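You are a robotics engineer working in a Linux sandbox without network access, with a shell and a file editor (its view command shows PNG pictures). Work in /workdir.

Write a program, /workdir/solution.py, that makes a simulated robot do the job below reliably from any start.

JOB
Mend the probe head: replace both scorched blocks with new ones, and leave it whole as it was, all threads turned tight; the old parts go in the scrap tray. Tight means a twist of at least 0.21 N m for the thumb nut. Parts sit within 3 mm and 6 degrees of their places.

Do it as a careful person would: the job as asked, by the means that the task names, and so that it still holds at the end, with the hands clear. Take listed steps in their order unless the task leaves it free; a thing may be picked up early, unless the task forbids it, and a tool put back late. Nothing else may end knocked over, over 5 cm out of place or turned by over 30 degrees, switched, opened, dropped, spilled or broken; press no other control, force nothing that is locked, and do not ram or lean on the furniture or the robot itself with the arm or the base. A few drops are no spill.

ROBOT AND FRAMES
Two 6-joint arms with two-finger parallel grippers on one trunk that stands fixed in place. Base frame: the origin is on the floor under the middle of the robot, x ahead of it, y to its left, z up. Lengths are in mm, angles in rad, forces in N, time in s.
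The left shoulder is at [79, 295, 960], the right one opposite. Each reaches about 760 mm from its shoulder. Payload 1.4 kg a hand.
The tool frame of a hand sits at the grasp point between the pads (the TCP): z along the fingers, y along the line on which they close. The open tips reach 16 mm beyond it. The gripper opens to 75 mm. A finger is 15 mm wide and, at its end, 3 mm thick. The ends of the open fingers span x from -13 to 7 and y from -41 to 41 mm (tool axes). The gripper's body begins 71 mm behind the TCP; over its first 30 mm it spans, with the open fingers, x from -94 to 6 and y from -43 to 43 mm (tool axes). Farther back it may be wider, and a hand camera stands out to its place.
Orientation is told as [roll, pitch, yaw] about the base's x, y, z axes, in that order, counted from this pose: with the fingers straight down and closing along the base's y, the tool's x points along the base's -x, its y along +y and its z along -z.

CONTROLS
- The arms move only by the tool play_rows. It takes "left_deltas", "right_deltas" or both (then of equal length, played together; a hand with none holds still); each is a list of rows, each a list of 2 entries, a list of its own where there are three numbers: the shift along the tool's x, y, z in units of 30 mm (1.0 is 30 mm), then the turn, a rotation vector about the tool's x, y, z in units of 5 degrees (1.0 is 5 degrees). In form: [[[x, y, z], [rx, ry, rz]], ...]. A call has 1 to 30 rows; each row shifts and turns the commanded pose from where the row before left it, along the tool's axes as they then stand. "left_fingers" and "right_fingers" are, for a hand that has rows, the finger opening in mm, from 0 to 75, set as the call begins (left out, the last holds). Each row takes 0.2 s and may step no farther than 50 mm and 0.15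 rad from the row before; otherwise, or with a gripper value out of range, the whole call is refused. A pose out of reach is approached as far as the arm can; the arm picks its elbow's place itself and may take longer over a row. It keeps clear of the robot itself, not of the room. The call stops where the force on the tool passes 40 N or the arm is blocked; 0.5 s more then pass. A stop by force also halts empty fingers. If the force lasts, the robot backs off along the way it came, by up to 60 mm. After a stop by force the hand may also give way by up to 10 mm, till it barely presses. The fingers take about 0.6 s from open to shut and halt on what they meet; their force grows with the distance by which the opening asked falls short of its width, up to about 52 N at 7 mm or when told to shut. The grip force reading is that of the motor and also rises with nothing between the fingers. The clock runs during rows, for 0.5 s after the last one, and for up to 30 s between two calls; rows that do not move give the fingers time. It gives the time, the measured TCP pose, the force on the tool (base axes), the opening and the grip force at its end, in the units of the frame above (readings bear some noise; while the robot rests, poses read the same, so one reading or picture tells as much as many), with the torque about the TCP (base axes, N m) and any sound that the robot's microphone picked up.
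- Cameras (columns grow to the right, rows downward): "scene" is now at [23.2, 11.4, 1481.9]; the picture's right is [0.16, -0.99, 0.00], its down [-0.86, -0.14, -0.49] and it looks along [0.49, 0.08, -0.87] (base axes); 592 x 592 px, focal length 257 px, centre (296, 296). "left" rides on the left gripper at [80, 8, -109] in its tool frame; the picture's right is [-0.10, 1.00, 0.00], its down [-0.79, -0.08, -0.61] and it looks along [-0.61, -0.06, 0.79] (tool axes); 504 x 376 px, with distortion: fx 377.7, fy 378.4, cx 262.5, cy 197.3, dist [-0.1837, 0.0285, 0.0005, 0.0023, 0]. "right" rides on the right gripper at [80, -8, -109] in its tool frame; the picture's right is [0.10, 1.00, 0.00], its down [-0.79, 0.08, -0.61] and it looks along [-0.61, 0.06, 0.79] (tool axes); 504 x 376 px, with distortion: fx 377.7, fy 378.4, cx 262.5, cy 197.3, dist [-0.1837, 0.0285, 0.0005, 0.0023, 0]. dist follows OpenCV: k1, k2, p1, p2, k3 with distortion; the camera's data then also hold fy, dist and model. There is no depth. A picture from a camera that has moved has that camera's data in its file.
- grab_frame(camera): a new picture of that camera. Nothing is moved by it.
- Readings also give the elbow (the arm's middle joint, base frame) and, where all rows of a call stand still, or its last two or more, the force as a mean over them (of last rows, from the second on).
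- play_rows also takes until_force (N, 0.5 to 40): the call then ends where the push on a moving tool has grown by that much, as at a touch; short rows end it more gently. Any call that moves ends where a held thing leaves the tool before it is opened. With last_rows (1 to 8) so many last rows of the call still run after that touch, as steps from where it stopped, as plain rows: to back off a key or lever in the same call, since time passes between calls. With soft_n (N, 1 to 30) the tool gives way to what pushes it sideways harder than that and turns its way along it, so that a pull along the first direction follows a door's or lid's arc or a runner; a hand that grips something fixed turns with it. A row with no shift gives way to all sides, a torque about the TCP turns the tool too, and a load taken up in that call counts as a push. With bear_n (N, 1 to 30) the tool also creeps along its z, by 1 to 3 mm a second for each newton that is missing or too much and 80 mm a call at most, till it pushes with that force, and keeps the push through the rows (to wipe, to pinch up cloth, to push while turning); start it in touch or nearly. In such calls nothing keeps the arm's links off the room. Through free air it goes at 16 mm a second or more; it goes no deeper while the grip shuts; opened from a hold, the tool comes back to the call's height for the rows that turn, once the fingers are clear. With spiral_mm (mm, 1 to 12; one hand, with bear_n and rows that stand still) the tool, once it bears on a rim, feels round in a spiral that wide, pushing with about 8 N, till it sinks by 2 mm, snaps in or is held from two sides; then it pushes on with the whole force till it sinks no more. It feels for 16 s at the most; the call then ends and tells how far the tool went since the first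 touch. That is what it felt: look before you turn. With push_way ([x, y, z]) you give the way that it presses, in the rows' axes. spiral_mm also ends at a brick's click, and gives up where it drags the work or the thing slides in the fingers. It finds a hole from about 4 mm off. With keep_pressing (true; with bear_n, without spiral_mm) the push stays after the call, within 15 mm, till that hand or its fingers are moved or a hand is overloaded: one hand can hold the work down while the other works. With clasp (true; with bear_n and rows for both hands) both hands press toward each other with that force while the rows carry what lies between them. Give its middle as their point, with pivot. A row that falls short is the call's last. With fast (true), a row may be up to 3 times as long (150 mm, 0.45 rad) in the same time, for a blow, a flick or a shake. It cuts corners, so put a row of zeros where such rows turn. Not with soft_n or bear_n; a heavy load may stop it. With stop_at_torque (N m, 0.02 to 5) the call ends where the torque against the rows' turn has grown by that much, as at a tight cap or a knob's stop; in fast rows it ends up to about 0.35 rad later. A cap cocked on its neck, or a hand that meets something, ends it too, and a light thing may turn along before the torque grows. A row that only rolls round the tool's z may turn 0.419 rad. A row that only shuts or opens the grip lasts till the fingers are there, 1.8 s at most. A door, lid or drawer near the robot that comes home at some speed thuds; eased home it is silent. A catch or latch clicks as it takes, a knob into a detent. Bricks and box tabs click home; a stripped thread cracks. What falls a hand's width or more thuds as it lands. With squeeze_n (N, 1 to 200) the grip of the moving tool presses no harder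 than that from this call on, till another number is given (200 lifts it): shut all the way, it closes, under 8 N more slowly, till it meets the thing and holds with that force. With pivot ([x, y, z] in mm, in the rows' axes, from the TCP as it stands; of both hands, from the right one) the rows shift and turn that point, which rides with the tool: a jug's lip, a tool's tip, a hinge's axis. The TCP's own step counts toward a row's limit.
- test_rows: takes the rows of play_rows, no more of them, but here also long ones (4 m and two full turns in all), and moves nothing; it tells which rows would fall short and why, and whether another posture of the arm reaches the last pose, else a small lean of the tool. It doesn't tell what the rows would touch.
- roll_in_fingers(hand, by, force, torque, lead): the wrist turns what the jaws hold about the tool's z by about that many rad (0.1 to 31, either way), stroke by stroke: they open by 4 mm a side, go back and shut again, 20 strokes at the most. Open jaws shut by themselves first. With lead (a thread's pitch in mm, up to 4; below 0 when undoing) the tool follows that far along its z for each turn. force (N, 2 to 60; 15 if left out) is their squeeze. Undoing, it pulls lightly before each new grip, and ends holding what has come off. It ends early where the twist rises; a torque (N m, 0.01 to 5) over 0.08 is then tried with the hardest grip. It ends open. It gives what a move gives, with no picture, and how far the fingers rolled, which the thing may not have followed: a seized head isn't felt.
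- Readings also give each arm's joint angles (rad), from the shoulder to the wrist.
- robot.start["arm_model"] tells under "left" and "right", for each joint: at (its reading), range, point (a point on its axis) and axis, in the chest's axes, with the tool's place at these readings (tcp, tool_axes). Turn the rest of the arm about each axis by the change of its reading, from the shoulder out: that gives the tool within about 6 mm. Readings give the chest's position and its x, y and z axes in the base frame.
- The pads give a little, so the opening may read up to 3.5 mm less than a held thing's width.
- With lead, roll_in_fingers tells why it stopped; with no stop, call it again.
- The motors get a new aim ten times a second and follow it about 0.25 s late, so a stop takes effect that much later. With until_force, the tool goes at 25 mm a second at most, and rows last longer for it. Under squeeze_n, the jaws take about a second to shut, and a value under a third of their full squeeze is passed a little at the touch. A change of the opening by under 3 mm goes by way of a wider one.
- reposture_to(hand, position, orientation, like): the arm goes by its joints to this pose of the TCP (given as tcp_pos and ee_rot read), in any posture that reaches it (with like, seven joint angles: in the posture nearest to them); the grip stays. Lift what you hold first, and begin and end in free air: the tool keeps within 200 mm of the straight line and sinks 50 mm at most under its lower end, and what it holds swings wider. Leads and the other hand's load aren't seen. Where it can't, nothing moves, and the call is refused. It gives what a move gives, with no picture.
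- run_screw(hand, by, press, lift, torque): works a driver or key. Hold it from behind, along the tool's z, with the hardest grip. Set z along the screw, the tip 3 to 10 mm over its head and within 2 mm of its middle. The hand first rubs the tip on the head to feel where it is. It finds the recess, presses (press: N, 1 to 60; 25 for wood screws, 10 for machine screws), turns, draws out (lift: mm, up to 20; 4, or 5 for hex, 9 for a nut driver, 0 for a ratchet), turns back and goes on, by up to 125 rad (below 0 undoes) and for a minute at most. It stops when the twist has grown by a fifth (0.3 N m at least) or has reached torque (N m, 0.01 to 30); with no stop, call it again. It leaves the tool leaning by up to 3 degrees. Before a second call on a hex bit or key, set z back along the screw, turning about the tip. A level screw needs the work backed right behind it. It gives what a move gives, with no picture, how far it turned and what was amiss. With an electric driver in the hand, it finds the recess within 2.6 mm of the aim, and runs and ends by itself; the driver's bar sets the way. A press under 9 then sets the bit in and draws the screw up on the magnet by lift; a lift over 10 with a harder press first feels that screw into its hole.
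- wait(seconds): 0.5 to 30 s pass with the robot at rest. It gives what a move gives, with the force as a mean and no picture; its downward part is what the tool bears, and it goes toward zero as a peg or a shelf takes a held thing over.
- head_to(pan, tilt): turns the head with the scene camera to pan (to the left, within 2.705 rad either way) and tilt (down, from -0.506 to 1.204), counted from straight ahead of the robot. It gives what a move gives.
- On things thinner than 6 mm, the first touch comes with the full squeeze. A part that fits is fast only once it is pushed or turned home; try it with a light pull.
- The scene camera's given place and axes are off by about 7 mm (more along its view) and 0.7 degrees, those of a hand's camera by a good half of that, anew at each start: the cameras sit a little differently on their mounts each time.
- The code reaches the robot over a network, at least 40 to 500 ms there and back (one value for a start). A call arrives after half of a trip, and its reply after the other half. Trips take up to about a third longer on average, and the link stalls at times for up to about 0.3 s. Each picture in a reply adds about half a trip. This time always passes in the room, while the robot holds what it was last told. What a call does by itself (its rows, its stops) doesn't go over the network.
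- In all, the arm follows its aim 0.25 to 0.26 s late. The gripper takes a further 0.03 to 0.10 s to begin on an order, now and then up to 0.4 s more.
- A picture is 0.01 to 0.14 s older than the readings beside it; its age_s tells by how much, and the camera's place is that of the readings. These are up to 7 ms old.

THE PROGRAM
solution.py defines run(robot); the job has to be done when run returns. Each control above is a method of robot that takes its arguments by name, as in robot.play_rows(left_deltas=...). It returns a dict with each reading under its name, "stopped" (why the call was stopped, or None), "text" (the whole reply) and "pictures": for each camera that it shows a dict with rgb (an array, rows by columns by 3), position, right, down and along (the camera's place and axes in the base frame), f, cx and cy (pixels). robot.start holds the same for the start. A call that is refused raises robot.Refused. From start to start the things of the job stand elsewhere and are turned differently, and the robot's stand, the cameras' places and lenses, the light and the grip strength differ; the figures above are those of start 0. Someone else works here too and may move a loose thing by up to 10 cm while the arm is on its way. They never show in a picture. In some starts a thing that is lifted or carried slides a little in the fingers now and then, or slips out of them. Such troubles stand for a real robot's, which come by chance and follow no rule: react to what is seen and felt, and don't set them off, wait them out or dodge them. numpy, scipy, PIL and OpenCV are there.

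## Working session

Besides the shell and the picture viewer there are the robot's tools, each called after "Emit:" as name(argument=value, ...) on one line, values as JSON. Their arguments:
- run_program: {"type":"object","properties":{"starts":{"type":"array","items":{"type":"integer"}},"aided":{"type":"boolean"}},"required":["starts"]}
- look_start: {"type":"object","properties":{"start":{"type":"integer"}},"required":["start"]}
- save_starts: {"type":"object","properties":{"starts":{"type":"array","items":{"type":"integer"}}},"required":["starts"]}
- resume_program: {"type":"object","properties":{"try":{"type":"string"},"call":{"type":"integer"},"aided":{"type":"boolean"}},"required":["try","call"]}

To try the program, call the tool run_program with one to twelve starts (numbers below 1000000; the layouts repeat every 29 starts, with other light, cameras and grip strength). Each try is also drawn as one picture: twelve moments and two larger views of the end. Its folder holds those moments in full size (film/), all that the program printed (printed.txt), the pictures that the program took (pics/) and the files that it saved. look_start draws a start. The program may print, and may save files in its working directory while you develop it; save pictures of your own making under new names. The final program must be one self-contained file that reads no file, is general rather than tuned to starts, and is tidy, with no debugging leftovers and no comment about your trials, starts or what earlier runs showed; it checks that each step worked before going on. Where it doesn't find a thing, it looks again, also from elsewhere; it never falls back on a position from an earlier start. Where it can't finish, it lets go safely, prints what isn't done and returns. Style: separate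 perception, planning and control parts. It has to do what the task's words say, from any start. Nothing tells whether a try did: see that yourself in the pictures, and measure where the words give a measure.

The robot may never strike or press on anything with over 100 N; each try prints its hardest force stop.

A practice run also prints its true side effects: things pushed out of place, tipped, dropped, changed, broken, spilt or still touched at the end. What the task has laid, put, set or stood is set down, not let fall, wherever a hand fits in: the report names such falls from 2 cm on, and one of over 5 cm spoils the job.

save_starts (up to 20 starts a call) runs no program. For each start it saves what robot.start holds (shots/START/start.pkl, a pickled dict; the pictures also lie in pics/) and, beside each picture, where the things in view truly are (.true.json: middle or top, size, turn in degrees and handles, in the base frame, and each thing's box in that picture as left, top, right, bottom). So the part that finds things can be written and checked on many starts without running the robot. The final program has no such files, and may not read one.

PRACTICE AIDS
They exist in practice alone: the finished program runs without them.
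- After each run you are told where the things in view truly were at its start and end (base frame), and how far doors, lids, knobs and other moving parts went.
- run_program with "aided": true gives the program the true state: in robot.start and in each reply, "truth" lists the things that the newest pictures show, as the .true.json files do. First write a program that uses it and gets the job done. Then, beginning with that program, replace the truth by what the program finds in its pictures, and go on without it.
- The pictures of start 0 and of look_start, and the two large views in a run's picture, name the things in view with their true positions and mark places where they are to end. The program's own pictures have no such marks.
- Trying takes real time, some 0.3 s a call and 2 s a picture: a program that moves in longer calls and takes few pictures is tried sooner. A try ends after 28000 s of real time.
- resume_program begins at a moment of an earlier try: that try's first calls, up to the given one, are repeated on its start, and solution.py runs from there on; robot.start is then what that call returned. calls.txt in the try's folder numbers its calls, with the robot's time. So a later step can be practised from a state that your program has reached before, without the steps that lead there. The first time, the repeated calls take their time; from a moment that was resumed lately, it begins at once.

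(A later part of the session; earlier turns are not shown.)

Emit:
run_program(starts=[118,145,146,147,149,150,153,155,159,161,162,164], aided=false)

```text
start 118: the program ran to its end; ended at 848 s after 478 calls; force stops 0; side effects: none; picture: runs/024_start118/film.png
truly, at the start (base frame, mm): guard plate middle [500.0, -50.0, 757.0], turned -90.0 degrees; probe block middle [477.0, -320.0, 743.0], turned 7.0 degrees; probe block middle [500.0, -31.0, 747.0], turned -90.0 degrees; probe block middle [541.0, -312.0, 743.0], turned 13.0 degrees; probe block middle [500.0, -107.0, 747.0], turned -90.0 degrees; thumb nut middle [500.0, 44.0, 769.0], turned -90.0 degrees; thumb nut middle [500.0, -144.0, 769.0], turned -90.0 degrees; scorched block middle [500.0, 7.0, 747.0], turned -90.0 degrees; scorched block middle [500.0, -69.0, 747.0], turned -90.0 degrees; scrap tray top [562.0, 153.0, 724.0], turned -100.0 degrees; scrap tray middle [562.0, 153.0, 735.0], turned -100.0 degrees; green spares tray middle [509.0, -316.0, 728.0], turned -83.0 degrees; fuse carton middle [430.0, 435.0, 728.0], turned -95.0 degrees
truly, at the end (base frame, mm): guard plate middle [499.0, -49.0, 757.0], turned -90.0 degrees; probe block middle [500.0, -69.0, 747.0], turned 90.0 degrees; probe block middle [500.0, -31.0, 747.0], turned -90.0 degrees; probe block middle [500.0, 7.0, 747.0], turned 90.0 degrees; probe block middle [500.0, -107.0, 747.0], turned -90.0 degrees; thumb nut middle [500.0, 44.0, 769.0], turned -1.0 degrees; thumb nut middle [500.0, -144.0, 769.0], turned -106.0 degrees; scorched block middle [575.0, 166.0, 743.0], turned -41.0 degrees; scorched block middle [532.0, 174.0, 743.0], turned -11.0 degrees; scrap tray top [562.0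, 153.0, 724.0], turned -100.0 degrees; fuse carton middle [430.0, 435.0, 728.0], turned -95.0 degrees; green spares tray middle [509.0, -316.0, 728.0], turned -83.0 degrees; screw carton middle [530.0, 438.0, 728.0], turned -87.0 degrees
truly, parts that move: mailer right front ear turns from 90 (shut) to 0 (open) degrees: -0 at the start, -0 to -0 on the way, -0 at the end; mailer right inner wall turns from 90 (shut) to 0 (open) degrees: 0 at the start, 0 to 0 on the way, 0 at the end
The probe head is mended.

start 145: the program ran to its end; ended at 902 s after 496 calls; force stops 0; side effects: none; picture: runs/024_start145/film.png
truly, at the start (base frame, mm): guard plate middle [460.0, 35.0, 757.0], turned -45.0 degrees; probe block middle [592.0, -173.0, 743.0], turned 57.0 degrees; probe block middle [446.0, 49.0, 747.0], turned -45.0 degrees; probe block middle [622.0, -98.0, 743.0], turned 129.0 degrees; thumb nut middle [393.0, 102.0, 769.0], turned -45.0 degrees; thumb nut middle [526.0, -31.0, 769.0], turned -45.0 degrees; scorched block middle [419.0, 76.0, 747.0], turned -45.0 degrees; scrap tray top [353.0, 265.0, 724.0], turned -43.0 degrees; scrap tray middle [353.0, 265.0, 735.0], turned -43.0 degrees
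truly, at the end (base frame, mm): guard plate middle [460.0, 35.0, 757.0], turned -45.0 degrees; probe block middle [419.0, 76.0, 747.0], turned 135.0 degrees; probe block middle [446.0, 49.0, 747.0], turned -45.0 degrees; probe block middle [473.0, 22.0, 747.0], turned -45.0 degrees; probe block middle [500.0, -5.0, 747.0], turned -45.0 degrees; thumb nut middle [393.0, 102.0, 769.0], turned 166.0 degrees; thumb nut middle [526.0, -31.0, 769.0], turned 59.0 degrees; scorched block middle [334.0, 256.0, 743.0], turned -118.0 degrees; scorched block middle [357.0, 290.0, 743.0], turned -28.0 degrees; scrap tray top [353.0, 265.0, 724.0], turned -43.0 degrees; scrap tray middle [353.0, 265.0, 735.0], turned -43.0 degrees; mailer right outer wall middle [-18.0, 499.0, 721.0], turned to 0.0 degrees (shut 90.0, open 0.0); mailer right front ear middle [-88.0, 439.0, 721.0], turned to -0.0 degrees (shut 90.0, open 0.0); mailer right lid wing middle [100.0, 643.0, 721.0], turned to 0.0 degrees (shut 90.0, open 0.0)
truly, parts that move: mailer right outer wall turns from 90 (shut) to 0 (open) degrees: 0 at the start, 0 to 0 on the way, 0 at the end; mailer right back ear turns from 90 (shut) to 0 (open) degrees: 0 at the start, 0 to 0 on the way, 0 at the end; mailer right front ear turns from 90 (shut) to 0 (open) degrees: -0 at the start, -0 to -0 on the way, -0 at the end; mailer right lid wing turns from 90 (shut) to 0 (open) degrees: 0 at the start, 0 to 0 on the way, 0 at the end; mailer right inner wall turns from 90 (shut) to 0 (open) degrees: 0 at the start, 0 to 0 on the way, 0 at the end
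The probe head is mended.

start 146: the program ran to its end; ended at 875 s after 481 calls; force stops 0; side effects: none; picture: runs/024_start146/film.png
truly, at the start (base frame, mm): guard plate middle [424.0, 0.0, 757.0], turned -45.0 degrees; probe block middle [506.0, -237.0, 743.0], turned 81.0 degrees; probe block middle [411.0, 13.0, 747.0], turned -45.0 degrees; probe block middle [548.0, -183.0, 743.0], turned -94.0 degrees; probe block middle [465.0, -40.0, 747.0], turned -45.0 degrees; thumb nut middle [358.0, 66.0, 769.0], turned -45.0 degrees; thumb nut middle [491.0, -67.0, 769.0], turned -45.0 degrees; scorched block middle [384.0, 40.0, 747.0], turned -45.0 degrees; scorched block middle [438.0, -14.0, 747.0], turned -45.0 degrees; scrap tray top [231.0, 203.0, 724.0], turned -49.0 degrees; scrap tray middle [231.0, 203.0, 735.0], turned -49.0 degrees; leaflet middle [592.0, 194.0, 853.0], turned -34.0 degrees; green spares tray middle [540.0, -192.0, 728.0], turned -63.0 degrees
truly, at the end (base frame, mm): guard plate middle [424.0, 0.0, 757.0], turned -45.0 degrees; probe block middle [384.0, 40.0, 747.0], turned 136.0 degrees; probe block middle [411.0, 13.0, 747.0], turned -45.0 degrees; probe block middle [438.0, -14.0, 747.0], turned -45.0 degrees; probe block middle [465.0, -40.0, 747.0], turned -45.0 degrees; thumb nut middle [358.0, 66.0, 769.0], turned 92.0 degrees; thumb nut middle [491.0, -67.0, 769.0], turned 61.0 degrees; scorched block middle [235.0, 229.0, 743.0], turned 86.0 degrees; scorched block middle [242.0, 192.0, 743.0], turned -94.0 degrees; scrap tray top [231.0, 203.0, 724.0], turned -49.0 degrees; scrap tray middle [231.0, 203.0, 735.0], turned -49.0 degrees; mailer right back ear middle [7.0, 533.0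, 721.0], turned to 0.0 degrees (shut 90.0, open 0.0); mailer right outer wall middle [-53.0, 463.0, 721.0], turned to 0.0 degrees (shut 90.0, open 0.0); mailer right lid wing middle [64.0, 608.0, 721.0], turned to 0.0 degrees (shut 90.0, open 0.0); mailer right front ear middle [-123.0, 404.0, 721.0], turned to -0.0 degrees (shut 90.0, open 0.0); leaflet middle [592.0, 194.0, 853.0], turned -34.0 degrees
truly, parts that move: mailer right back ear turns from 90 (shut) to 0 (open) degrees: 0 at the start, 0 to 0 on the way, 0 at the end; mailer right outer wall turns from 90 (shut) to 0 (open) degrees: 0 at the start, 0 to 0 on the way, 0 at the end; mailer right lid wing turns from 90 (shut) to 0 (open) degrees: 0 at the start, 0 to 0 on the way, 0 at the end; mailer right front ear turns from 90 (shut) to 0 (open) degrees: -0 at the start, -0 to -0 on the way, -0 at the end; mailer right inner wall turns from 90 (shut) to 0 (open) degrees: 0 at the start, 0 to 0 on the way, 0 at the end; mailer right wall top turns from 90 (shut) to 0 (open) degrees: 0 at the start, 0 to 0 on the way, 0 at the end
The probe head is mended.

start 147: the program ran to its end; ended at 855 s after 465 calls; force stops 0; side effects: none; picture: runs/024_start147/film.png
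truly, at the start (base frame, mm): guard plate middle [500.0, -50.0, 757.0], turned -90.0 degrees; probe block middle [477.0, -320.0, 743.0], turned 7.0 degrees; probe block middle [500.0, -31.0, 747.0], turned -90.0 degrees; probe block middle [541.0, -312.0, 743.0], turned 13.0 degrees; probe block middle [500.0, -107.0, 747.0], turned -90.0 degrees; thumb nut middle [500.0, 44.0, 769.0], turned -90.0 degrees; thumb nut middle [500.0, -144.0, 769.0], turned -90.0 degrees; scorched block middle [500.0, 7.0, 747.0], turned -90.0 degrees; scorched block middle [500.0, -69.0, 747.0], turned -90.0 degrees; green spares tray middle [509.0, -316.0, 728.0], turned -83.0 degrees; scrap tray middle [562.0, 153.0, 735.0], turned -100.0 degrees
truly, at the end (base frame, mm): guard plate middle [500.0, -49.0, 757.0], turned -90.0 degrees; probe block middle [500.0, -69.0, 747.0], turned 90.0 degrees; probe block middle [500.0, -31.0, 747.0], turned -90.0 degrees; probe block middle [500.0, 7.0, 747.0], turned 90.0 degrees; probe block middle [500.0, -107.0, 747.0], turned -90.0 degrees; thumb nut middle [500.0, 44.0, 769.0], turned -1.0 degrees; thumb nut middle [500.0, -144.0, 769.0], turned 46.0 degrees; scorched block middle [585.0, 144.0, 743.0], turned -40.0 degrees; scorched block middle [521.0, 149.0, 743.0], turned -100.0 degrees; scrap tray top [562.0, 153.0, 724.0], turned -100.0 degrees; fuse carton middle [430.0, 435.0, 728.0], turned -95.0 degrees; green spares tray middle [509.0, -316.0, 728.0], turned -83.0 degrees; screw carton middle [530.0, 438.0, 728.0], turned -87.0 degrees; mailer right inner wall middle [490.0, 546.0, 721.0], turned to 0.0 degrees (shut 90.0, open 0.0)
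truly, parts that move: mailer right front ear turns from 90 (shut) to 0 (open) degrees: -0 at the start, -0 to -0 on the way, -0 at the end; mailer right inner wall turns from 90 (shut) to 0 (open) degrees: 0 at the start, 0 to 0 on the way, 0 at the end
The probe head is mended.

start 149: the program ran to its end; ended at 904 s after 511 calls; force stops 0; side effects: none; picture: runs/024_start149/film.png
truly, at the start (base frame, mm): guard plate middle [460.0, -35.0, 757.0], turned -45.0 degrees; probe block middle [593.0, -157.0, 743.0], turned -77.0 degrees; probe block middle [446.0, -22.0, 747.0], turned -45.0 degrees; probe block middle [631.0, -182.0, 743.0], turned 146.0 degrees; probe block middle [500.0, -76.0, 747.0], turned -45.0 degrees; thumb nut middle [393.0, 31.0, 769.0], turned -45.0 degrees; thumb nut middle [526.0, -102.0, 769.0], turned -45.0 degrees; scorched block middle [419.0, 5.0, 747.0], turned -45.0 degrees; scorched block middle [473.0, -49.0, 747.0], turned -45.0 degrees; scrap tray top [271.0, 136.0, 724.0], turned -54.0 degrees; scrap tray middle [271.0, 136.0, 735.0], turned -54.0 degrees; leaflet middle [612.0, 178.0, 853.0], turned -24.0 degrees; green spares tray middle [583.0, -208.0, 728.0], turned -32.0 degrees
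truly, at the end (base frame, mm): guard plate middle [459.0, -36.0, 757.0], turned -45.0 degrees; probe block middle [419.0, 5.0, 747.0], turned -45.0 degrees; probe block middle [446.0, -22.0, 747.0], turned -45.0 degrees; probe block middle [473.0, -49.0, 747.0], turned -45.0 degrees; probe block middle [500.0, -76.0, 747.0], turned -45.0 degrees; thumb nut middle [393.0, 31.0, 769.0], turned -112.0 degrees; thumb nut middle [526.0, -102.0, 769.0], turned 30.0 degrees; scorched block middle [252.0, 111.0, 743.0], turned 81.0 degrees; scorched block middle [295.0, 151.0, 743.0], turned 141.0 degrees; scrap tray top [271.0, 136.0, 724.0], turned -54.0 degrees; scrap tray middle [271.0, 136.0, 735.0], turned -54.0 degrees; mailer right lid wing middle [100.0, 573.0, 721.0], turned to 0.0 degrees (shut 90.0, open 0.0); mailer right front ear middle [-88.0, 368.0, 721.0], turned to -0.0 degrees (shut 90.0, open 0.0); mailer back wall middle [-47.0, 589.0, 721.0], turned to -0.0 degrees (shut 90.0, open 0.0)
truly, parts that move: mailer right lid wing turns from 90 (shut) to 0 (open) degrees: 0 at the start, 0 to 0 on the way, 0 at the end; mailer right front ear turns from 90 (shut) to 0 (open) degrees: -0 at the start, -0 to -0 on the way, -0 at the end; mailer back wall turns from 90 (shut) to 0 (open) degrees: -0 at the start, -0 to -0 on the way, -0 at the end; mailer right inner wall turns from 90 (shut) to 0 (open) degrees: 0 at the start, 0 to 0 on the way, 0 at the end; mailer right wall top turns from 90 (shut) to 0 (open) degrees: 0 at the start, 0 to 0 on the way, 0 at the end; mailer right back ear turns from 90 (shut) to 0 (open) degrees: 0 at the start, 0 to 0 on the way, 0 at the end; mailer right outer wall turns from 90 (shut) to 0 (open) degrees: 0 at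 the start, 0 to 0 on the way, 0 at the end
The probe head is mended.

start 150: the program ran to its end; ended at 926 s after 496 calls; force stops 0; side effects: none; picture: runs/024_start150/film.png
truly, at the start (base frame, mm): guard plate middle [424.0, 0.0, 757.0], turned -45.0 degrees; probe block middle [628.0, -179.0, 743.0], turned 32.0 degrees; probe block middle [411.0, 13.0, 747.0], turned -45.0 degrees; probe block middle [682.0, -145.0, 743.0], turned 38.0 degrees; probe block middle [465.0, -40.0, 747.0], turned -45.0 degrees; thumb nut middle [358.0, 66.0, 769.0], turned -45.0 degrees; thumb nut middle [491.0, -67.0, 769.0], turned -45.0 degrees; scorched block middle [384.0, 40.0, 747.0], turned -45.0 degrees; scorched block middle [438.0, -14.0, 747.0], turned -45.0 degrees; scrap tray top [198.0, 121.0, 724.0], turned -44.0 degrees; scrap tray middle [198.0, 121.0, 735.0], turned -44.0 degrees; leaflet middle [663.0, 160.0, 853.0], turned -35.0 degrees
truly, at the end (base frame, mm): guard plate middle [424.0, 0.0, 757.0], turned -45.0 degrees; probe block middle [384.0, 40.0, 747.0], turned 135.0 degrees; probe block middle [411.0, 13.0, 747.0], turned -45.0 degrees; probe block middle [438.0, -14.0, 747.0], turned -45.0 degrees; probe block middle [465.0, -40.0, 747.0], turned -45.0 degrees; thumb nut middle [358.0, 66.0, 769.0], turned 110.0 degrees; thumb nut middle [491.0, -67.0, 769.0], turned 21.0 degrees; scorched block middle [221.0, 112.0, 743.0], turned 62.0 degrees; scorched block middle [212.0, 158.0, 743.0], turned 151.0 degrees; scrap tray top [198.0, 121.0, 724.0], turned -44.0 degrees; scrap tray middle [198.0, 121.0, 735.0], turned -44.0 degrees; mailer right outer wall middle [-53.0, 463.0, 721.0], turned to 0.0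 degrees (shut 90.0, open 0.0); mailer right lid wing middle [64.0, 608.0, 721.0], turned to 0.0 degrees (shut 90.0, open 0.0); mailer right front ear middle [-123.0, 404.0, 721.0], turned to -0.0 degrees (shut 90.0, open 0.0)
truly, parts that move: mailer right back ear turns from 90 (shut) to 0 (open) degrees: 0 at the start, 0 to 0 on the way, 0 at the end; mailer right outer wall turns from 90 (shut) to 0 (open) degrees: 0 at the start, 0 to 0 on the way, 0 at the end; mailer right lid wing turns from 90 (shut) to 0 (open) degrees: 0 at the start, 0 to 0 on the way, 0 at the end; mailer right front ear turns from 90 (shut) to 0 (open) degrees: -0 at the start, -0 to -0 on the way, -0 at the end; mailer right inner wall turns from 90 (shut) to 0 (open) degrees: 0 at the start, 0 to 0 on the way, 0 at the end; mailer right wall top turns from 90 (shut) to 0 (open) degrees: 0 at the start, 0 to 0 on the way, 0 at the end
The probe head is mended.

start 153: the program ran to its end; ended at 1053 s after 609 calls; force stops 0; side effects: none; picture: runs/024_start153/film.png
truly, at the start (base frame, mm): guard plate middle [495.0, 71.0, 757.0], turned -45.0 degrees; probe block middle [642.0, -172.0, 743.0], turned 66.0 degrees; probe block middle [482.0, 84.0, 747.0], turned -45.0 degrees; probe block middle [645.0, -116.0, 743.0], turned 136.0 degrees; probe block middle [535.0, 30.0, 747.0], turned -45.0 degrees; thumb nut middle [429.0, 137.0, 769.0], turned -45.0 degrees; thumb nut middle [561.0, 4.0, 769.0], turned -45.0 degrees; scorched block middle [455.0, 111.0, 747.0], turned -45.0 degrees; scrap tray top [290.0, 207.0, 724.0], turned -33.0 degrees; scrap tray middle [290.0, 207.0, 735.0], turned -33.0 degrees; leaflet middle [602.0, 233.0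, 853.0], turned -47.0 degrees; green spares tray middle [655.0, -143.0, 728.0], turned -24.0 degrees
truly, at the end (base frame, mm): guard plate middle [495.0, 71.0, 757.0], turned -45.0 degrees; probe block middle [508.0, 57.0, 747.0], turned 135.0 degrees; probe block middle [535.0, 30.0, 747.0], turned -45.0 degrees; thumb nut middle [429.0, 137.0, 769.0], turned 112.0 degrees; thumb nut middle [561.0, 4.0, 769.0], turned -2.0 degrees; scorched block middle [320.0, 224.0, 743.0], turned -108.0 degrees; scorched block middle [260.0, 191.0, 743.0], turned 73.0 degrees; scrap tray top [290.0, 207.0, 724.0], turned -33.0 degrees; scrap tray middle [290.0, 207.0, 735.0], turned -33.0 degrees; mailer right outer wall middle [18.0, 534.0, 721.0], turned to 0.0 degrees (shut 90.0, open 0.0); mailer right back ear middle [77.0, 604.0, 721.0], turned to 0.0 degrees (shut 90.0, open 0.0); mailer right lid wing middle [135.0, 679.0, 721.0], turned to 0.0 degrees (shut 90.0, open 0.0); leaflet middle [602.0, 233.0, 853.0], turned -47.0 degrees
truly, parts that move: mailer right inner wall turns from 90 (shut) to 0 (open) degrees: 0 at the start, 0 to 0 on the way, 0 at the end; mailer right wall top turns from 90 (shut) to 0 (open) degrees: 0 at the start, 0 to 0 on the way, 0 at the end; mailer right outer wall turns from 90 (shut) to 0 (open) degrees: 0 at the start, 0 to 0 on the way, 0 at the end; mailer right back ear turns from 90 (shut) to 0 (open) degrees: 0 at the start, 0 to 0 on the way, 0 at the end; mailer right lid wing turns from 90 (shut) to 0 (open) degrees: 0 at the start, 0 to 0 on the way, 0 at the end
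The probe head is mended.

start 155: the program ran to its end; ended at 1027 s after 543 calls; force stops 0; side effects: none; picture: runs/024_start155/film.png
truly, at the start (base frame, mm): guard plate middle [495.0, -71.0, 757.0], turned -45.0 degrees; probe block middle [658.0, -233.0, 743.0], turned -111.0 degrees; probe block middle [482.0, -57.0, 747.0], turned -45.0 degrees; probe block middle [695.0, -255.0, 743.0], turned 44.0 degrees; probe block middle [535.0, -111.0, 747.0], turned -45.0 degrees; thumb nut middle [429.0, -4.0, 769.0], turned -45.0 degrees; thumb nut middle [561.0, -137.0, 769.0], turned -45.0 degrees; scorched block middle [508.0, -84.0, 747.0], turned -45.0 degrees; scrap tray top [394.0, 187.0, 724.0], turned -37.0 degrees; scrap tray middle [394.0, 187.0, 735.0], turned -37.0 degrees; leaflet middle [694.0, 47.0, 853.0], turned -38.0 degrees
truly, at the end (base frame, mm): guard plate middle [495.0, -71.0, 757.0], turned -45.0 degrees; probe block middle [455.0, -31.0, 747.0], turned -45.0 degrees; probe block middle [482.0, -57.0, 747.0], turned -45.0 degrees; probe block middle [508.0, -84.0, 747.0], turned -45.0 degrees; probe block middle [535.0, -111.0, 747.0], turned -45.0 degrees; thumb nut middle [429.0, -4.0, 769.0], turned -140.0 degrees; thumb nut middle [561.0, -137.0, 769.0], turned 153.0 degrees; scorched block middle [386.0, 148.0, 743.0], turned 68.0 degrees; scorched block middle [353.0, 173.0, 743.0], turned 68.0 degrees; scrap tray top [395.0, 187.0, 724.0], turned -37.0 degrees; mailer right lid wing middle [135.0, 537.0, 721.0], turned to 0.0 degrees (shut 90.0, open 0.0); scrap tray middle [395.0, 187.0, 735.0], turned -37.0 degrees; mailer back wall middle [-12.0, 554.0, 721.0], turned to -0.0 degrees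 (shut 90.0, open 0.0); mailer middle [-78.0, 488.0, 721.0], turned -45.0 degrees; mailer lid middle [53.0, 618.0, 721.0], turned to -0.0 degrees (shut 90.0, open 0.0); mailer front wall middle [-143.0, 422.0, 721.0], turned to 0.0 degrees (shut 90.0, open 0.0)
truly, parts that move: mailer right lid wing turns from 90 (shut) to 0 (open) degrees: 0 at the start, 0 to 0 on the way, 0 at the end; mailer back wall turns from 90 (shut) to 0 (open) degrees: -0 at the start, -0 to -0 on the way, -0 at the end; mailer lid turns from 90 (shut) to 0 (open) degrees: -0 at the start, -0 to -0 on the way, -0 at the end; mailer tuck flap turns from 90 (shut) to 0 (open) degrees: -0 at the start, -0 to -0 on the way, -0 at the end; mailer front wall turns from 90 (shut) to 0 (open) degrees: 0 at the start, 0 to 0 on the way, 0 at the end
The probe head is mended.

start 159: the program ran to its end; ended at 1013 s after 485 calls; force stops 0; side effects: none; picture: runs/024_start159/film.png
truly, at the start (base frame, mm): guard plate middle [389.0, 35.0, 757.0], turned -45.0 degrees; probe block middle [521.0, -176.0, 743.0], turned -31.0 degrees; probe block middle [375.0, 49.0, 747.0], turned -45.0 degrees; probe block middle [581.0, -170.0, 743.0], turned 40.0 degrees; probe block middle [429.0, -5.0, 747.0], turned -45.0 degrees; thumb nut middle [322.0, 102.0, 769.0], turned -45.0 degrees; thumb nut middle [455.0, -31.0, 769.0], turned -45.0 degrees; scorched block middle [349.0, 76.0, 747.0], turned -45.0 degrees; scorched block middle [402.0, 22.0, 747.0], turned -45.0 degrees; scrap tray top [246.0, 232.0, 724.0], turned -29.0 degrees; scrap tray middle [246.0, 232.0, 735.0], turned -29.0 degrees; leaflet middle [550.0, 282.0, 853.0], turned -48.0 degrees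; green spares tray middle [554.0, -188.0, 728.0], turned -56.0 degrees
truly, at the end (base frame, mm): guard plate middle [389.0, 35.0, 757.0], turned -45.0 degrees; probe block middle [349.0, 76.0, 747.0], turned 135.0 degrees; probe block middle [375.0, 49.0, 747.0], turned -45.0 degrees; probe block middle [402.0, 22.0, 747.0], turned 135.0 degrees; probe block middle [429.0, -5.0, 747.0], turned -45.0 degrees; thumb nut middle [322.0, 102.0, 769.0], turned 25.0 degrees; thumb nut middle [455.0, -31.0, 769.0], turned -178.0 degrees; scorched block middle [247.0, 261.0, 743.0], turned 77.0 degrees; scorched block middle [239.0, 202.0, 743.0], turned -74.0 degrees; scrap tray top [246.0, 232.0, 724.0], turned -29.0 degrees; scrap tray middle [246.0, 232.0, 735.0], turned -29.0 degrees; leaflet middle [550.0, 282.0, 853.0], turned -48.0 degrees; mailer right back ear middle [-29.0, 569.0, 721.0], turned to 0.0 degrees (shut 90.0, open 0.0); mailer right outer wall middle [-88.0, 499.0, 721.0], turned to 0.0 degrees (shut 90.0, open 0.0)
truly, parts that move: mailer right back ear turns from 90 (shut) to 0 (open) degrees: 0 at the start, 0 to 0 on the way, 0 at the end; mailer right outer wall turns from 90 (shut) to 0 (open) degrees: 0 at the start, 0 to 0 on the way, 0 at the end; mailer right lid wing turns from 90 (shut) to 0 (open) degrees: 0 at the start, 0 to 0 on the way, 0 at the end; mailer right inner wall turns from 90 (shut) to 0 (open) degrees: 0 at the start, 0 to 0 on the way, 0 at the end; mailer right front ear turns from 90 (shut) to 0 (open) degrees: -0 at the start, -0 to -0 on the way, -0 at the end
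Could not screw the left thumb nut on tight: the left thumb nut slipped out of the fingers.
The probe head is mended.

start 161: the program ran to its end; ended at 803 s after 443 calls; force stops 0; side effects: none; picture: runs/024_start161/film.png
truly, at the start (base frame, mm): guard plate middle [460.0, -35.0, 757.0], turned -45.0 degrees; probe block middle [722.0, -171.0, 743.0], turned 82.0 degrees; probe block middle [446.0, -22.0, 747.0], turned -45.0 degrees; probe block middle [704.0, -100.0, 743.0], turned 88.0 degrees; probe block middle [500.0, -76.0, 747.0], turned -45.0 degrees; thumb nut middle [393.0, 31.0, 769.0], turned -45.0 degrees; thumb nut middle [526.0, -102.0, 769.0], turned -45.0 degrees; scorched block middle [419.0, 5.0, 747.0], turned -45.0 degrees; scorched block middle [473.0, -49.0, 747.0], turned -45.0 degrees; scrap tray top [269.0, 124.0, 724.0], turned -47.0 degrees; scrap tray middle [269.0, 124.0, 735.0], turned -47.0 degrees; leaflet middle [497.0, 197.0, 853.0], turned -51.0 degrees
truly, at the end (base frame, mm): guard plate middle [460.0, -36.0, 757.0], turned -45.0 degrees; probe block middle [473.0, -49.0, 747.0], turned 135.0 degrees; probe block middle [446.0, -22.0, 747.0], turned -45.0 degrees; probe block middle [419.0, 5.0, 747.0], turned -45.0 degrees; probe block middle [500.0, -76.0, 748.0], turned -45.0 degrees; thumb nut middle [328.0, 85.0, 728.0], turned -27.0 degrees; thumb nut middle [526.0, -102.0, 769.0], turned 85.0 degrees; scorched block middle [264.0, 100.0, 743.0], turned -62.0 degrees; scorched block middle [271.0, 150.0, 743.0], turned 148.0 degrees; scrap tray top [268.0, 124.0, 724.0], turned -47.0 degrees; scrap tray middle [268.0, 124.0, 735.0], turned -47.0 degrees; leaflet middle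 [497.0, 197.0, 853.0], turned -51.0 degrees; mailer right lid wing middle [100.0, 573.0, 721.0], turned to 0.0 degrees (shut 90.0, open 0.0); mailer right front ear middle [-88.0, 368.0, 721.0], turned to -0.0 degrees (shut 90.0, open 0.0); mailer back wall middle [-47.0, 589.0, 721.0], turned to -0.0 degrees (shut 90.0, open 0.0)
truly, parts that move: mailer right lid wing turns from 90 (shut) to 0 (open) degrees: 0 at the start, 0 to 0 on the way, 0 at the end; mailer right front ear turns from 90 (shut) to 0 (open) degrees: -0 at the start, -0 to -0 on the way, -0 at the end; mailer back wall turns from 90 (shut) to 0 (open) degrees: -0 at the start, -0 to -0 on the way, -0 at the end; mailer right inner wall turns from 90 (shut) to 0 (open) degrees: 0 at the start, 0 to 0 on the way, 0 at the end; mailer right wall top turns from 90 (shut) to 0 (open) degrees: 0 at the start, 0 to 0 on the way, 0 at the end; mailer right back ear turns from 90 (shut) to 0 (open) degrees: 0 at the start, 0 to 0 on the way, 0 at the end; mailer right outer wall turns from 90 (shut) to 0 (open) degrees: 0 at the start, 0 to 0 on the way, 0 at the end
Could not unscrew the left thumb nut: the left thumb nut slipped out of the fingers.
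Could not stand the left thumb nut on the bench: no hand can take the left thumb nut.
Could not stand the left thumb nut on the bench: no hand can take the left thumb nut.
Could not stand the left thumb nut on the bench: no hand can take the left thumb nut.
Could not stand the left thumb nut on the bench: no hand can take the left thumb nut.
Could not stand the left thumb nut on the bench: no hand can take the left thumb nut.
Could not screw the left thumb nut on tight: no hand can take the left thumb nut to its place.
Could not screw the left thumb nut on tight: no hand can take the left thumb nut to its place.
Could not screw the left thumb nut on tight: no hand can take the left thumb nut to its place.
Could not screw the left thumb nut on tight: no hand can take the left thumb nut to its place.
Could not screw the left thumb nut on tight: no hand can take the left thumb nut to its place.
Could not screw the right thumb nut on tight: the right thumb nut slipped out of the fingers.
Not done: the left thumb nut tight.

start 162: the program ran to its end; ended at 1007 s after 515 calls; force stops 0; side effects: none; picture: runs/024_start162/film.png
truly, at the start (base frame, mm): guard plate middle [460.0, -35.0, 757.0], turned -45.0 degrees; probe block middle [677.0, -173.0, 743.0], turned 66.0 degrees; probe block middle [446.0, -22.0, 747.0], turned -45.0 degrees; probe block middle [715.0, -204.0, 743.0], turned 100.0 degrees; probe block middle [500.0, -76.0, 747.0], turned -45.0 degrees; thumb nut middle [393.0, 31.0, 769.0], turned -45.0 degrees; thumb nut middle [526.0, -102.0, 769.0], turned -45.0 degrees; scorched block middle [419.0, 5.0, 747.0], turned -45.0 degrees; scorched block middle [473.0, -49.0, 747.0], turned -45.0 degrees; scrap tray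 top [270.0, 139.0, 724.0], turned -73.0 degrees; scrap tray middle [270.0, 139.0, 735.0], turned -73.0 degrees; leaflet middle [657.0, 105.0, 853.0], turned -44.0 degrees; green spares tray middle [682.0, -202.0, 728.0], turned -39.0 degrees
truly, at the end (base frame, mm): guard plate middle [460.0, -35.0, 757.0], turned -45.0 degrees; probe block middle [419.0, 5.0, 747.0], turned 135.0 degrees; probe block middle [446.0, -22.0, 747.0], turned -45.0 degrees; probe block middle [473.0, -49.0, 747.0], turned 135.0 degrees; probe block middle [500.0, -76.0, 747.0], turned -45.0 degrees; thumb nut middle [393.0, 31.0, 769.0], turned -107.0 degrees; thumb nut middle [526.0, -102.0, 769.0], turned 109.0 degrees; scorched block middle [289.0, 145.0, 743.0], turned 152.0 degrees; scorched block middle [246.0, 113.0, 743.0], turned -118.0 degrees; scrap tray top [271.0, 139.0, 724.0], turned -73.0 degrees; scrap tray middle [271.0, 139.0, 735.0], turned -73.0 degrees; mailer right lid wing middle [100.0, 573.0, 721.0], turned to 0.0 degrees (shut 90.0, open 0.0); mailer right front ear middle [-88.0, 368.0, 721.0], turned to -0.0 degrees (shut 90.0, open 0.0)
truly, parts that move: mailer right back ear turns from 90 (shut) to 0 (open) degrees: 0 at the start, 0 to 0 on the way, 0 at the end; mailer right lid wing turns from 90 (shut) to 0 (open) degrees: 0 at the start, 0 to 0 on the way, 0 at the end; mailer right front ear turns from 90 (shut) to 0 (open) degrees: -0 at the start, -0 to -0 on the way, -0 at the end; mailer back wall turns from 90 (shut) to 0 (open) degrees: -0 at the start, -0 to -0 on the way, -0 at the end; mailer right inner wall turns from 90 (shut) to 0 (open) degrees: 0 at the start, 0 to 0 on the way, 0 at the end; mailer right wall top turns from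 90 (shut) to 0 (open) degrees: 0 at the start, 0 to 0 on the way, 0 at the end
The probe head is mended.

start 164: the program ran to its end; ended at 977 s after 510 calls; force stops 0; side effects: none; picture: runs/024_start164/film.png
truly, at the start (base frame, mm): guard plate middle [424.0, 71.0, 757.0], turned -45.0 degrees; probe block middle [643.0, -70.0, 743.0], turned 175.0 degrees; probe block middle [411.0, 84.0, 747.0], turned -45.0 degrees; probe block middle [676.0, -18.0, 743.0], turned 88.0 degrees; probe block middle [465.0, 30.0, 747.0], turned -45.0 degrees; thumb nut middle [358.0, 137.0, 769.0], turned -45.0 degrees; thumb nut middle [491.0, 4.0, 769.0], turned -45.0 degrees; scorched block middle [384.0, 111.0, 747.0], turned -45.0 degrees; scorched block middle [438.0, 57.0, 747.0], turned -45.0 degrees; scrap tray top [238.0, 251.0, 724.0], turned -35.0 degrees; scrap tray middle [238.0, 251.0, 735.0], turned -35.0 degrees; leaflet middle [524.0, 308.0, 853.0], turned -50.0 degrees
truly, at the end (base frame, mm): guard plate middle [424.0, 70.0, 757.0], turned -45.0 degrees; probe block middle [384.0, 111.0, 747.0], turned -45.0 degrees; probe block middle [411.0, 84.0, 747.0], turned -45.0 degrees; probe block middle [438.0, 57.0, 747.0], turned 135.0 degrees; probe block middle [465.0, 30.0, 747.0], turned -45.0 degrees; thumb nut middle [358.0, 137.0, 769.0], turned 138.0 degrees; thumb nut middle [491.0, 4.0, 769.0], turned 50.0 degrees; scorched block middle [226.0, 233.0, 743.0], turned 68.0 degrees; scorched block middle [273.0, 277.0, 743.0], turned -21.0 degrees; scrap tray top [238.0, 251.0, 724.0], turned -35.0 degrees; scrap tray middle [238.0, 251.0, 735.0], turned -35.0 degrees; leaflet middle [524.0, 308.0, 853.0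], turned -50.0 degrees; mailer right outer wall middle [-53.0, 534.0, 721.0], turned to 0.0 degrees (shut 90.0, open 0.0); mailer right front ear middle [-123.0, 474.0, 721.0], turned to -0.0 degrees (shut 90.0, open 0.0)
truly, parts that move: mailer right inner wall turns from 90 (shut) to 0 (open) degrees: 0 at the start, 0 to 0 on the way, 0 at the end; mailer right wall top turns from 90 (shut) to 0 (open) degrees: 0 at the start, 0 to 0 on the way, 0 at the end; mailer right outer wall turns from 90 (shut) to 0 (open) degrees: 0 at the start, 0 to 0 on the way, 0 at the end; mailer right back ear turns from 90 (shut) to 0 (open) degrees: 0 at the start, 0 to 0 on the way, 0 at the end; mailer right front ear turns from 90 (shut) to 0 (open) degrees: -0 at the start, -0 to -0 on the way, -0 at the end
The probe head is mended.
```

```bash
cd /workdir; ls runs/024_start161 runs/024_start161/pics | head -120; cat dev/vw.py; cat dev/tc; grep -n "Could not\|STEP\|step" runs/024_start161/trace.txt | head -60
```

```text
runs/024_start161:
calls.txt
ck_0.pkl
ck_134.pkl
ck_150.pkl
ck_153.pkl
ck_174.pkl
ck_199.pkl
ck_202.pkl
ck_259.pkl
ck_311.pkl
ck_353.pkl
ck_362.pkl
ck_368.pkl
ck_442.pkl
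ck_5.pkl
ck_61.pkl
ck_67.pkl
film
film.png
log.pkl
notes.pkl
pics
printed.txt
solution.py
trace.txt

runs/024_start161/pics:
000_left.json
000_left.png
000_right.json
000_right.png
000_scene.json
000_scene.png
006_scene.json
006_scene.png
010_left.json
010_left.png
014_left.json
014_left.png
018_left.json
018_left.png
022_left.json
022_left.png
025_left.json
025_left.png
042_left.json
042_left.png
056_left.json
056_left.png
075_left.json
075_left.png
084_left.json
084_left.png
087_left.json
087_left.png
093_right.json
093_right.png
097_right.json
097_right.png
100_right.json
100_right.png
104_right.json
104_right.png
107_right.json
107_right.png
122_right.json
122_right.png
134_right.json
134_right.png
150_right.json
150_right.png
158_right.json
158_right.png
170_right.json
170_right.png
177_right.json
177_right.png
187_right.json
187_right.png
190_right.json
190_right.png
198_right.json
198_right.png
210_right.json
210_right.png
213_right.json
213_right.png
222_right.json
222_right.png
236_right.json
236_right.png
240_right.json
240_right.png
243_right.json
243_right.png
255_right.json
255_right.png
267_right.json
267_right.png
276_right.json
276_right.png
281_right.json
281_right.png
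300_right.json
300_right.png
303_right.json
303_right.png
312_right.json
312_right.png
323_right.json
323_right.png
331_right.json
331_right.png
336_right.json
336_right.png
354_right.json
354_right.png
357_right.json
357_right.png
"""rebuild views of a run from its notes"""
from dl import *
_C={}
def load(run):
    if run not in _C:
        _C.clear();d=run if run.startswith('/') else f'/workdir/runs/{run}'
        _C[run]=(pickle.load(open(d+'/log.pkl','rb')),pickle.load(open(d+'/notes.pkl','rb')))
    return _C[run]
def view(run,n):
    L,N=load(run);k=N[n];o=L[k['i']][2];pic=Picture(o['pictures'][k['side']]);hide_fingers(pic,k['side'],k['opening'],k['tic'])
    v=View(pic,k['camera'],k['tool'],k['fixed']);S=Scene(k['head']);S.trays=dict(k['trays']);S.leaflet=k['leaflet']
    for name,kind,state,place,secure,seat in k['parts']:
        p=Part(name,kind,place,seat);p.state=state;p.secure=secure;S.parts.append(p)
    k['truth']=o.get('truth')
    return v,S,k
def crop(v,items,centre,half=60,scale=4,text='',gamma=.65,mask=False):
    pic=v.picture;c=v.pixels(np.array([centre]))[0][0];x0,y0=(np.rint(c)-half).astype(int)
    im=(255*(np.clip(pic.rgb[...,::-1],0,255)/255)**gamma).astype(np.uint8)
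    if mask: im[pic.hidden]=im[pic.hidden]//2+np.uint8([60,0,60])
    im=cv2.warpAffine(im,np.array([[scale,0,(.5-x0)*scale-.5],[0,scale,(.5-y0)*scale-.5]],float),(2*half*scale,)*2,flags=cv2.INTER_CUBIC)
    for shape,place,col in items:
        for p in Outline(pic,shape,inverse(v.camera)@place).pixels:
            cv2.circle(im,(int(((p[0]-x0+.5)*scale-.5)*16),int(((p[1]-y0+.5)*scale-.5)*16)),18,col,-1,cv2.LINE_AA,4)
    cv2.putText(im,text,(4,14),0,.5,(255,255,255),1,cv2.LINE_AA)
    return im
def sheet(ims,cols,name='a'):
    ims=list(ims)+[ims[0]*0]*(-len(ims)%cols)
    cv2.imwrite(f'/workdir/v/{name}.png',np.vstack([np.hstack(ims[i:i+cols]) for i in range(0,len(ims),cols)]))
#!/bin/bash
# tc run from to : very compact trace
/workdir/dev/tv $1 $2 $3 | sed -E 's/\] \[[^]]*\] F/] F/; s/ Tz [-0-9.]+//; s/array\(//g; s/\]\)/]/g' | cut -c1-165
1:STEP find the probe head and the trays from call 0 t 0.0
4:STEP unscrew the left thumb nut from call 5 t 10.0
60:STEP find the left thumb nut from call 61 t 143.4
71:STEP stand the left thumb nut on the bench from call 67 t 150.9
73:STEP stand the left thumb nut on the bench from call 67 t 150.9
75:STEP stand the left thumb nut on the bench from call 67 t 150.9
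77:STEP stand the left thumb nut on the bench from call 67 t 150.9
79:STEP stand the left thumb nut on the bench from call 67 t 150.9
81:STEP unscrew the right thumb nut from call 67 t 150.9
147:STEP take the guard plate off from call 134 t 306.7
163:STEP find the scorched blocks from call 150 t 336.1
166:STEP scrap the block from socket 1 from call 153 t 339.9
189:STEP scrap the block from socket 3 from call 174 t 368.9
216:STEP find the spare blocks from call 199 t 402.8
220:STEP fit the spare block 1 from call 202 t 408.5
278:STEP fit the spare block 2 from call 259 t 485.2
332:STEP put the guard plate back from call 311 t 558.8
374:STEP screw the left thumb nut on tight from call 353 t 620.8
376:STEP screw the left thumb nut on tight from call 353 t 620.8
378:STEP screw the left thumb nut on tight from call 353 t 620.8
380:STEP screw the left thumb nut on tight from call 353 t 620.8
382:STEP screw the left thumb nut on tight from call 353 t 620.8
384:STEP screw the right thumb nut on tight from call 353 t 620.8
395:STEP find the right thumb nut from call 362 t 645.1
406:STEP screw the right thumb nut on tight from call 368 t 654.0
481:STEP park the left arm from call 442 t 798.1
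482:STEP park the right arm from call 442 t 798.1
```

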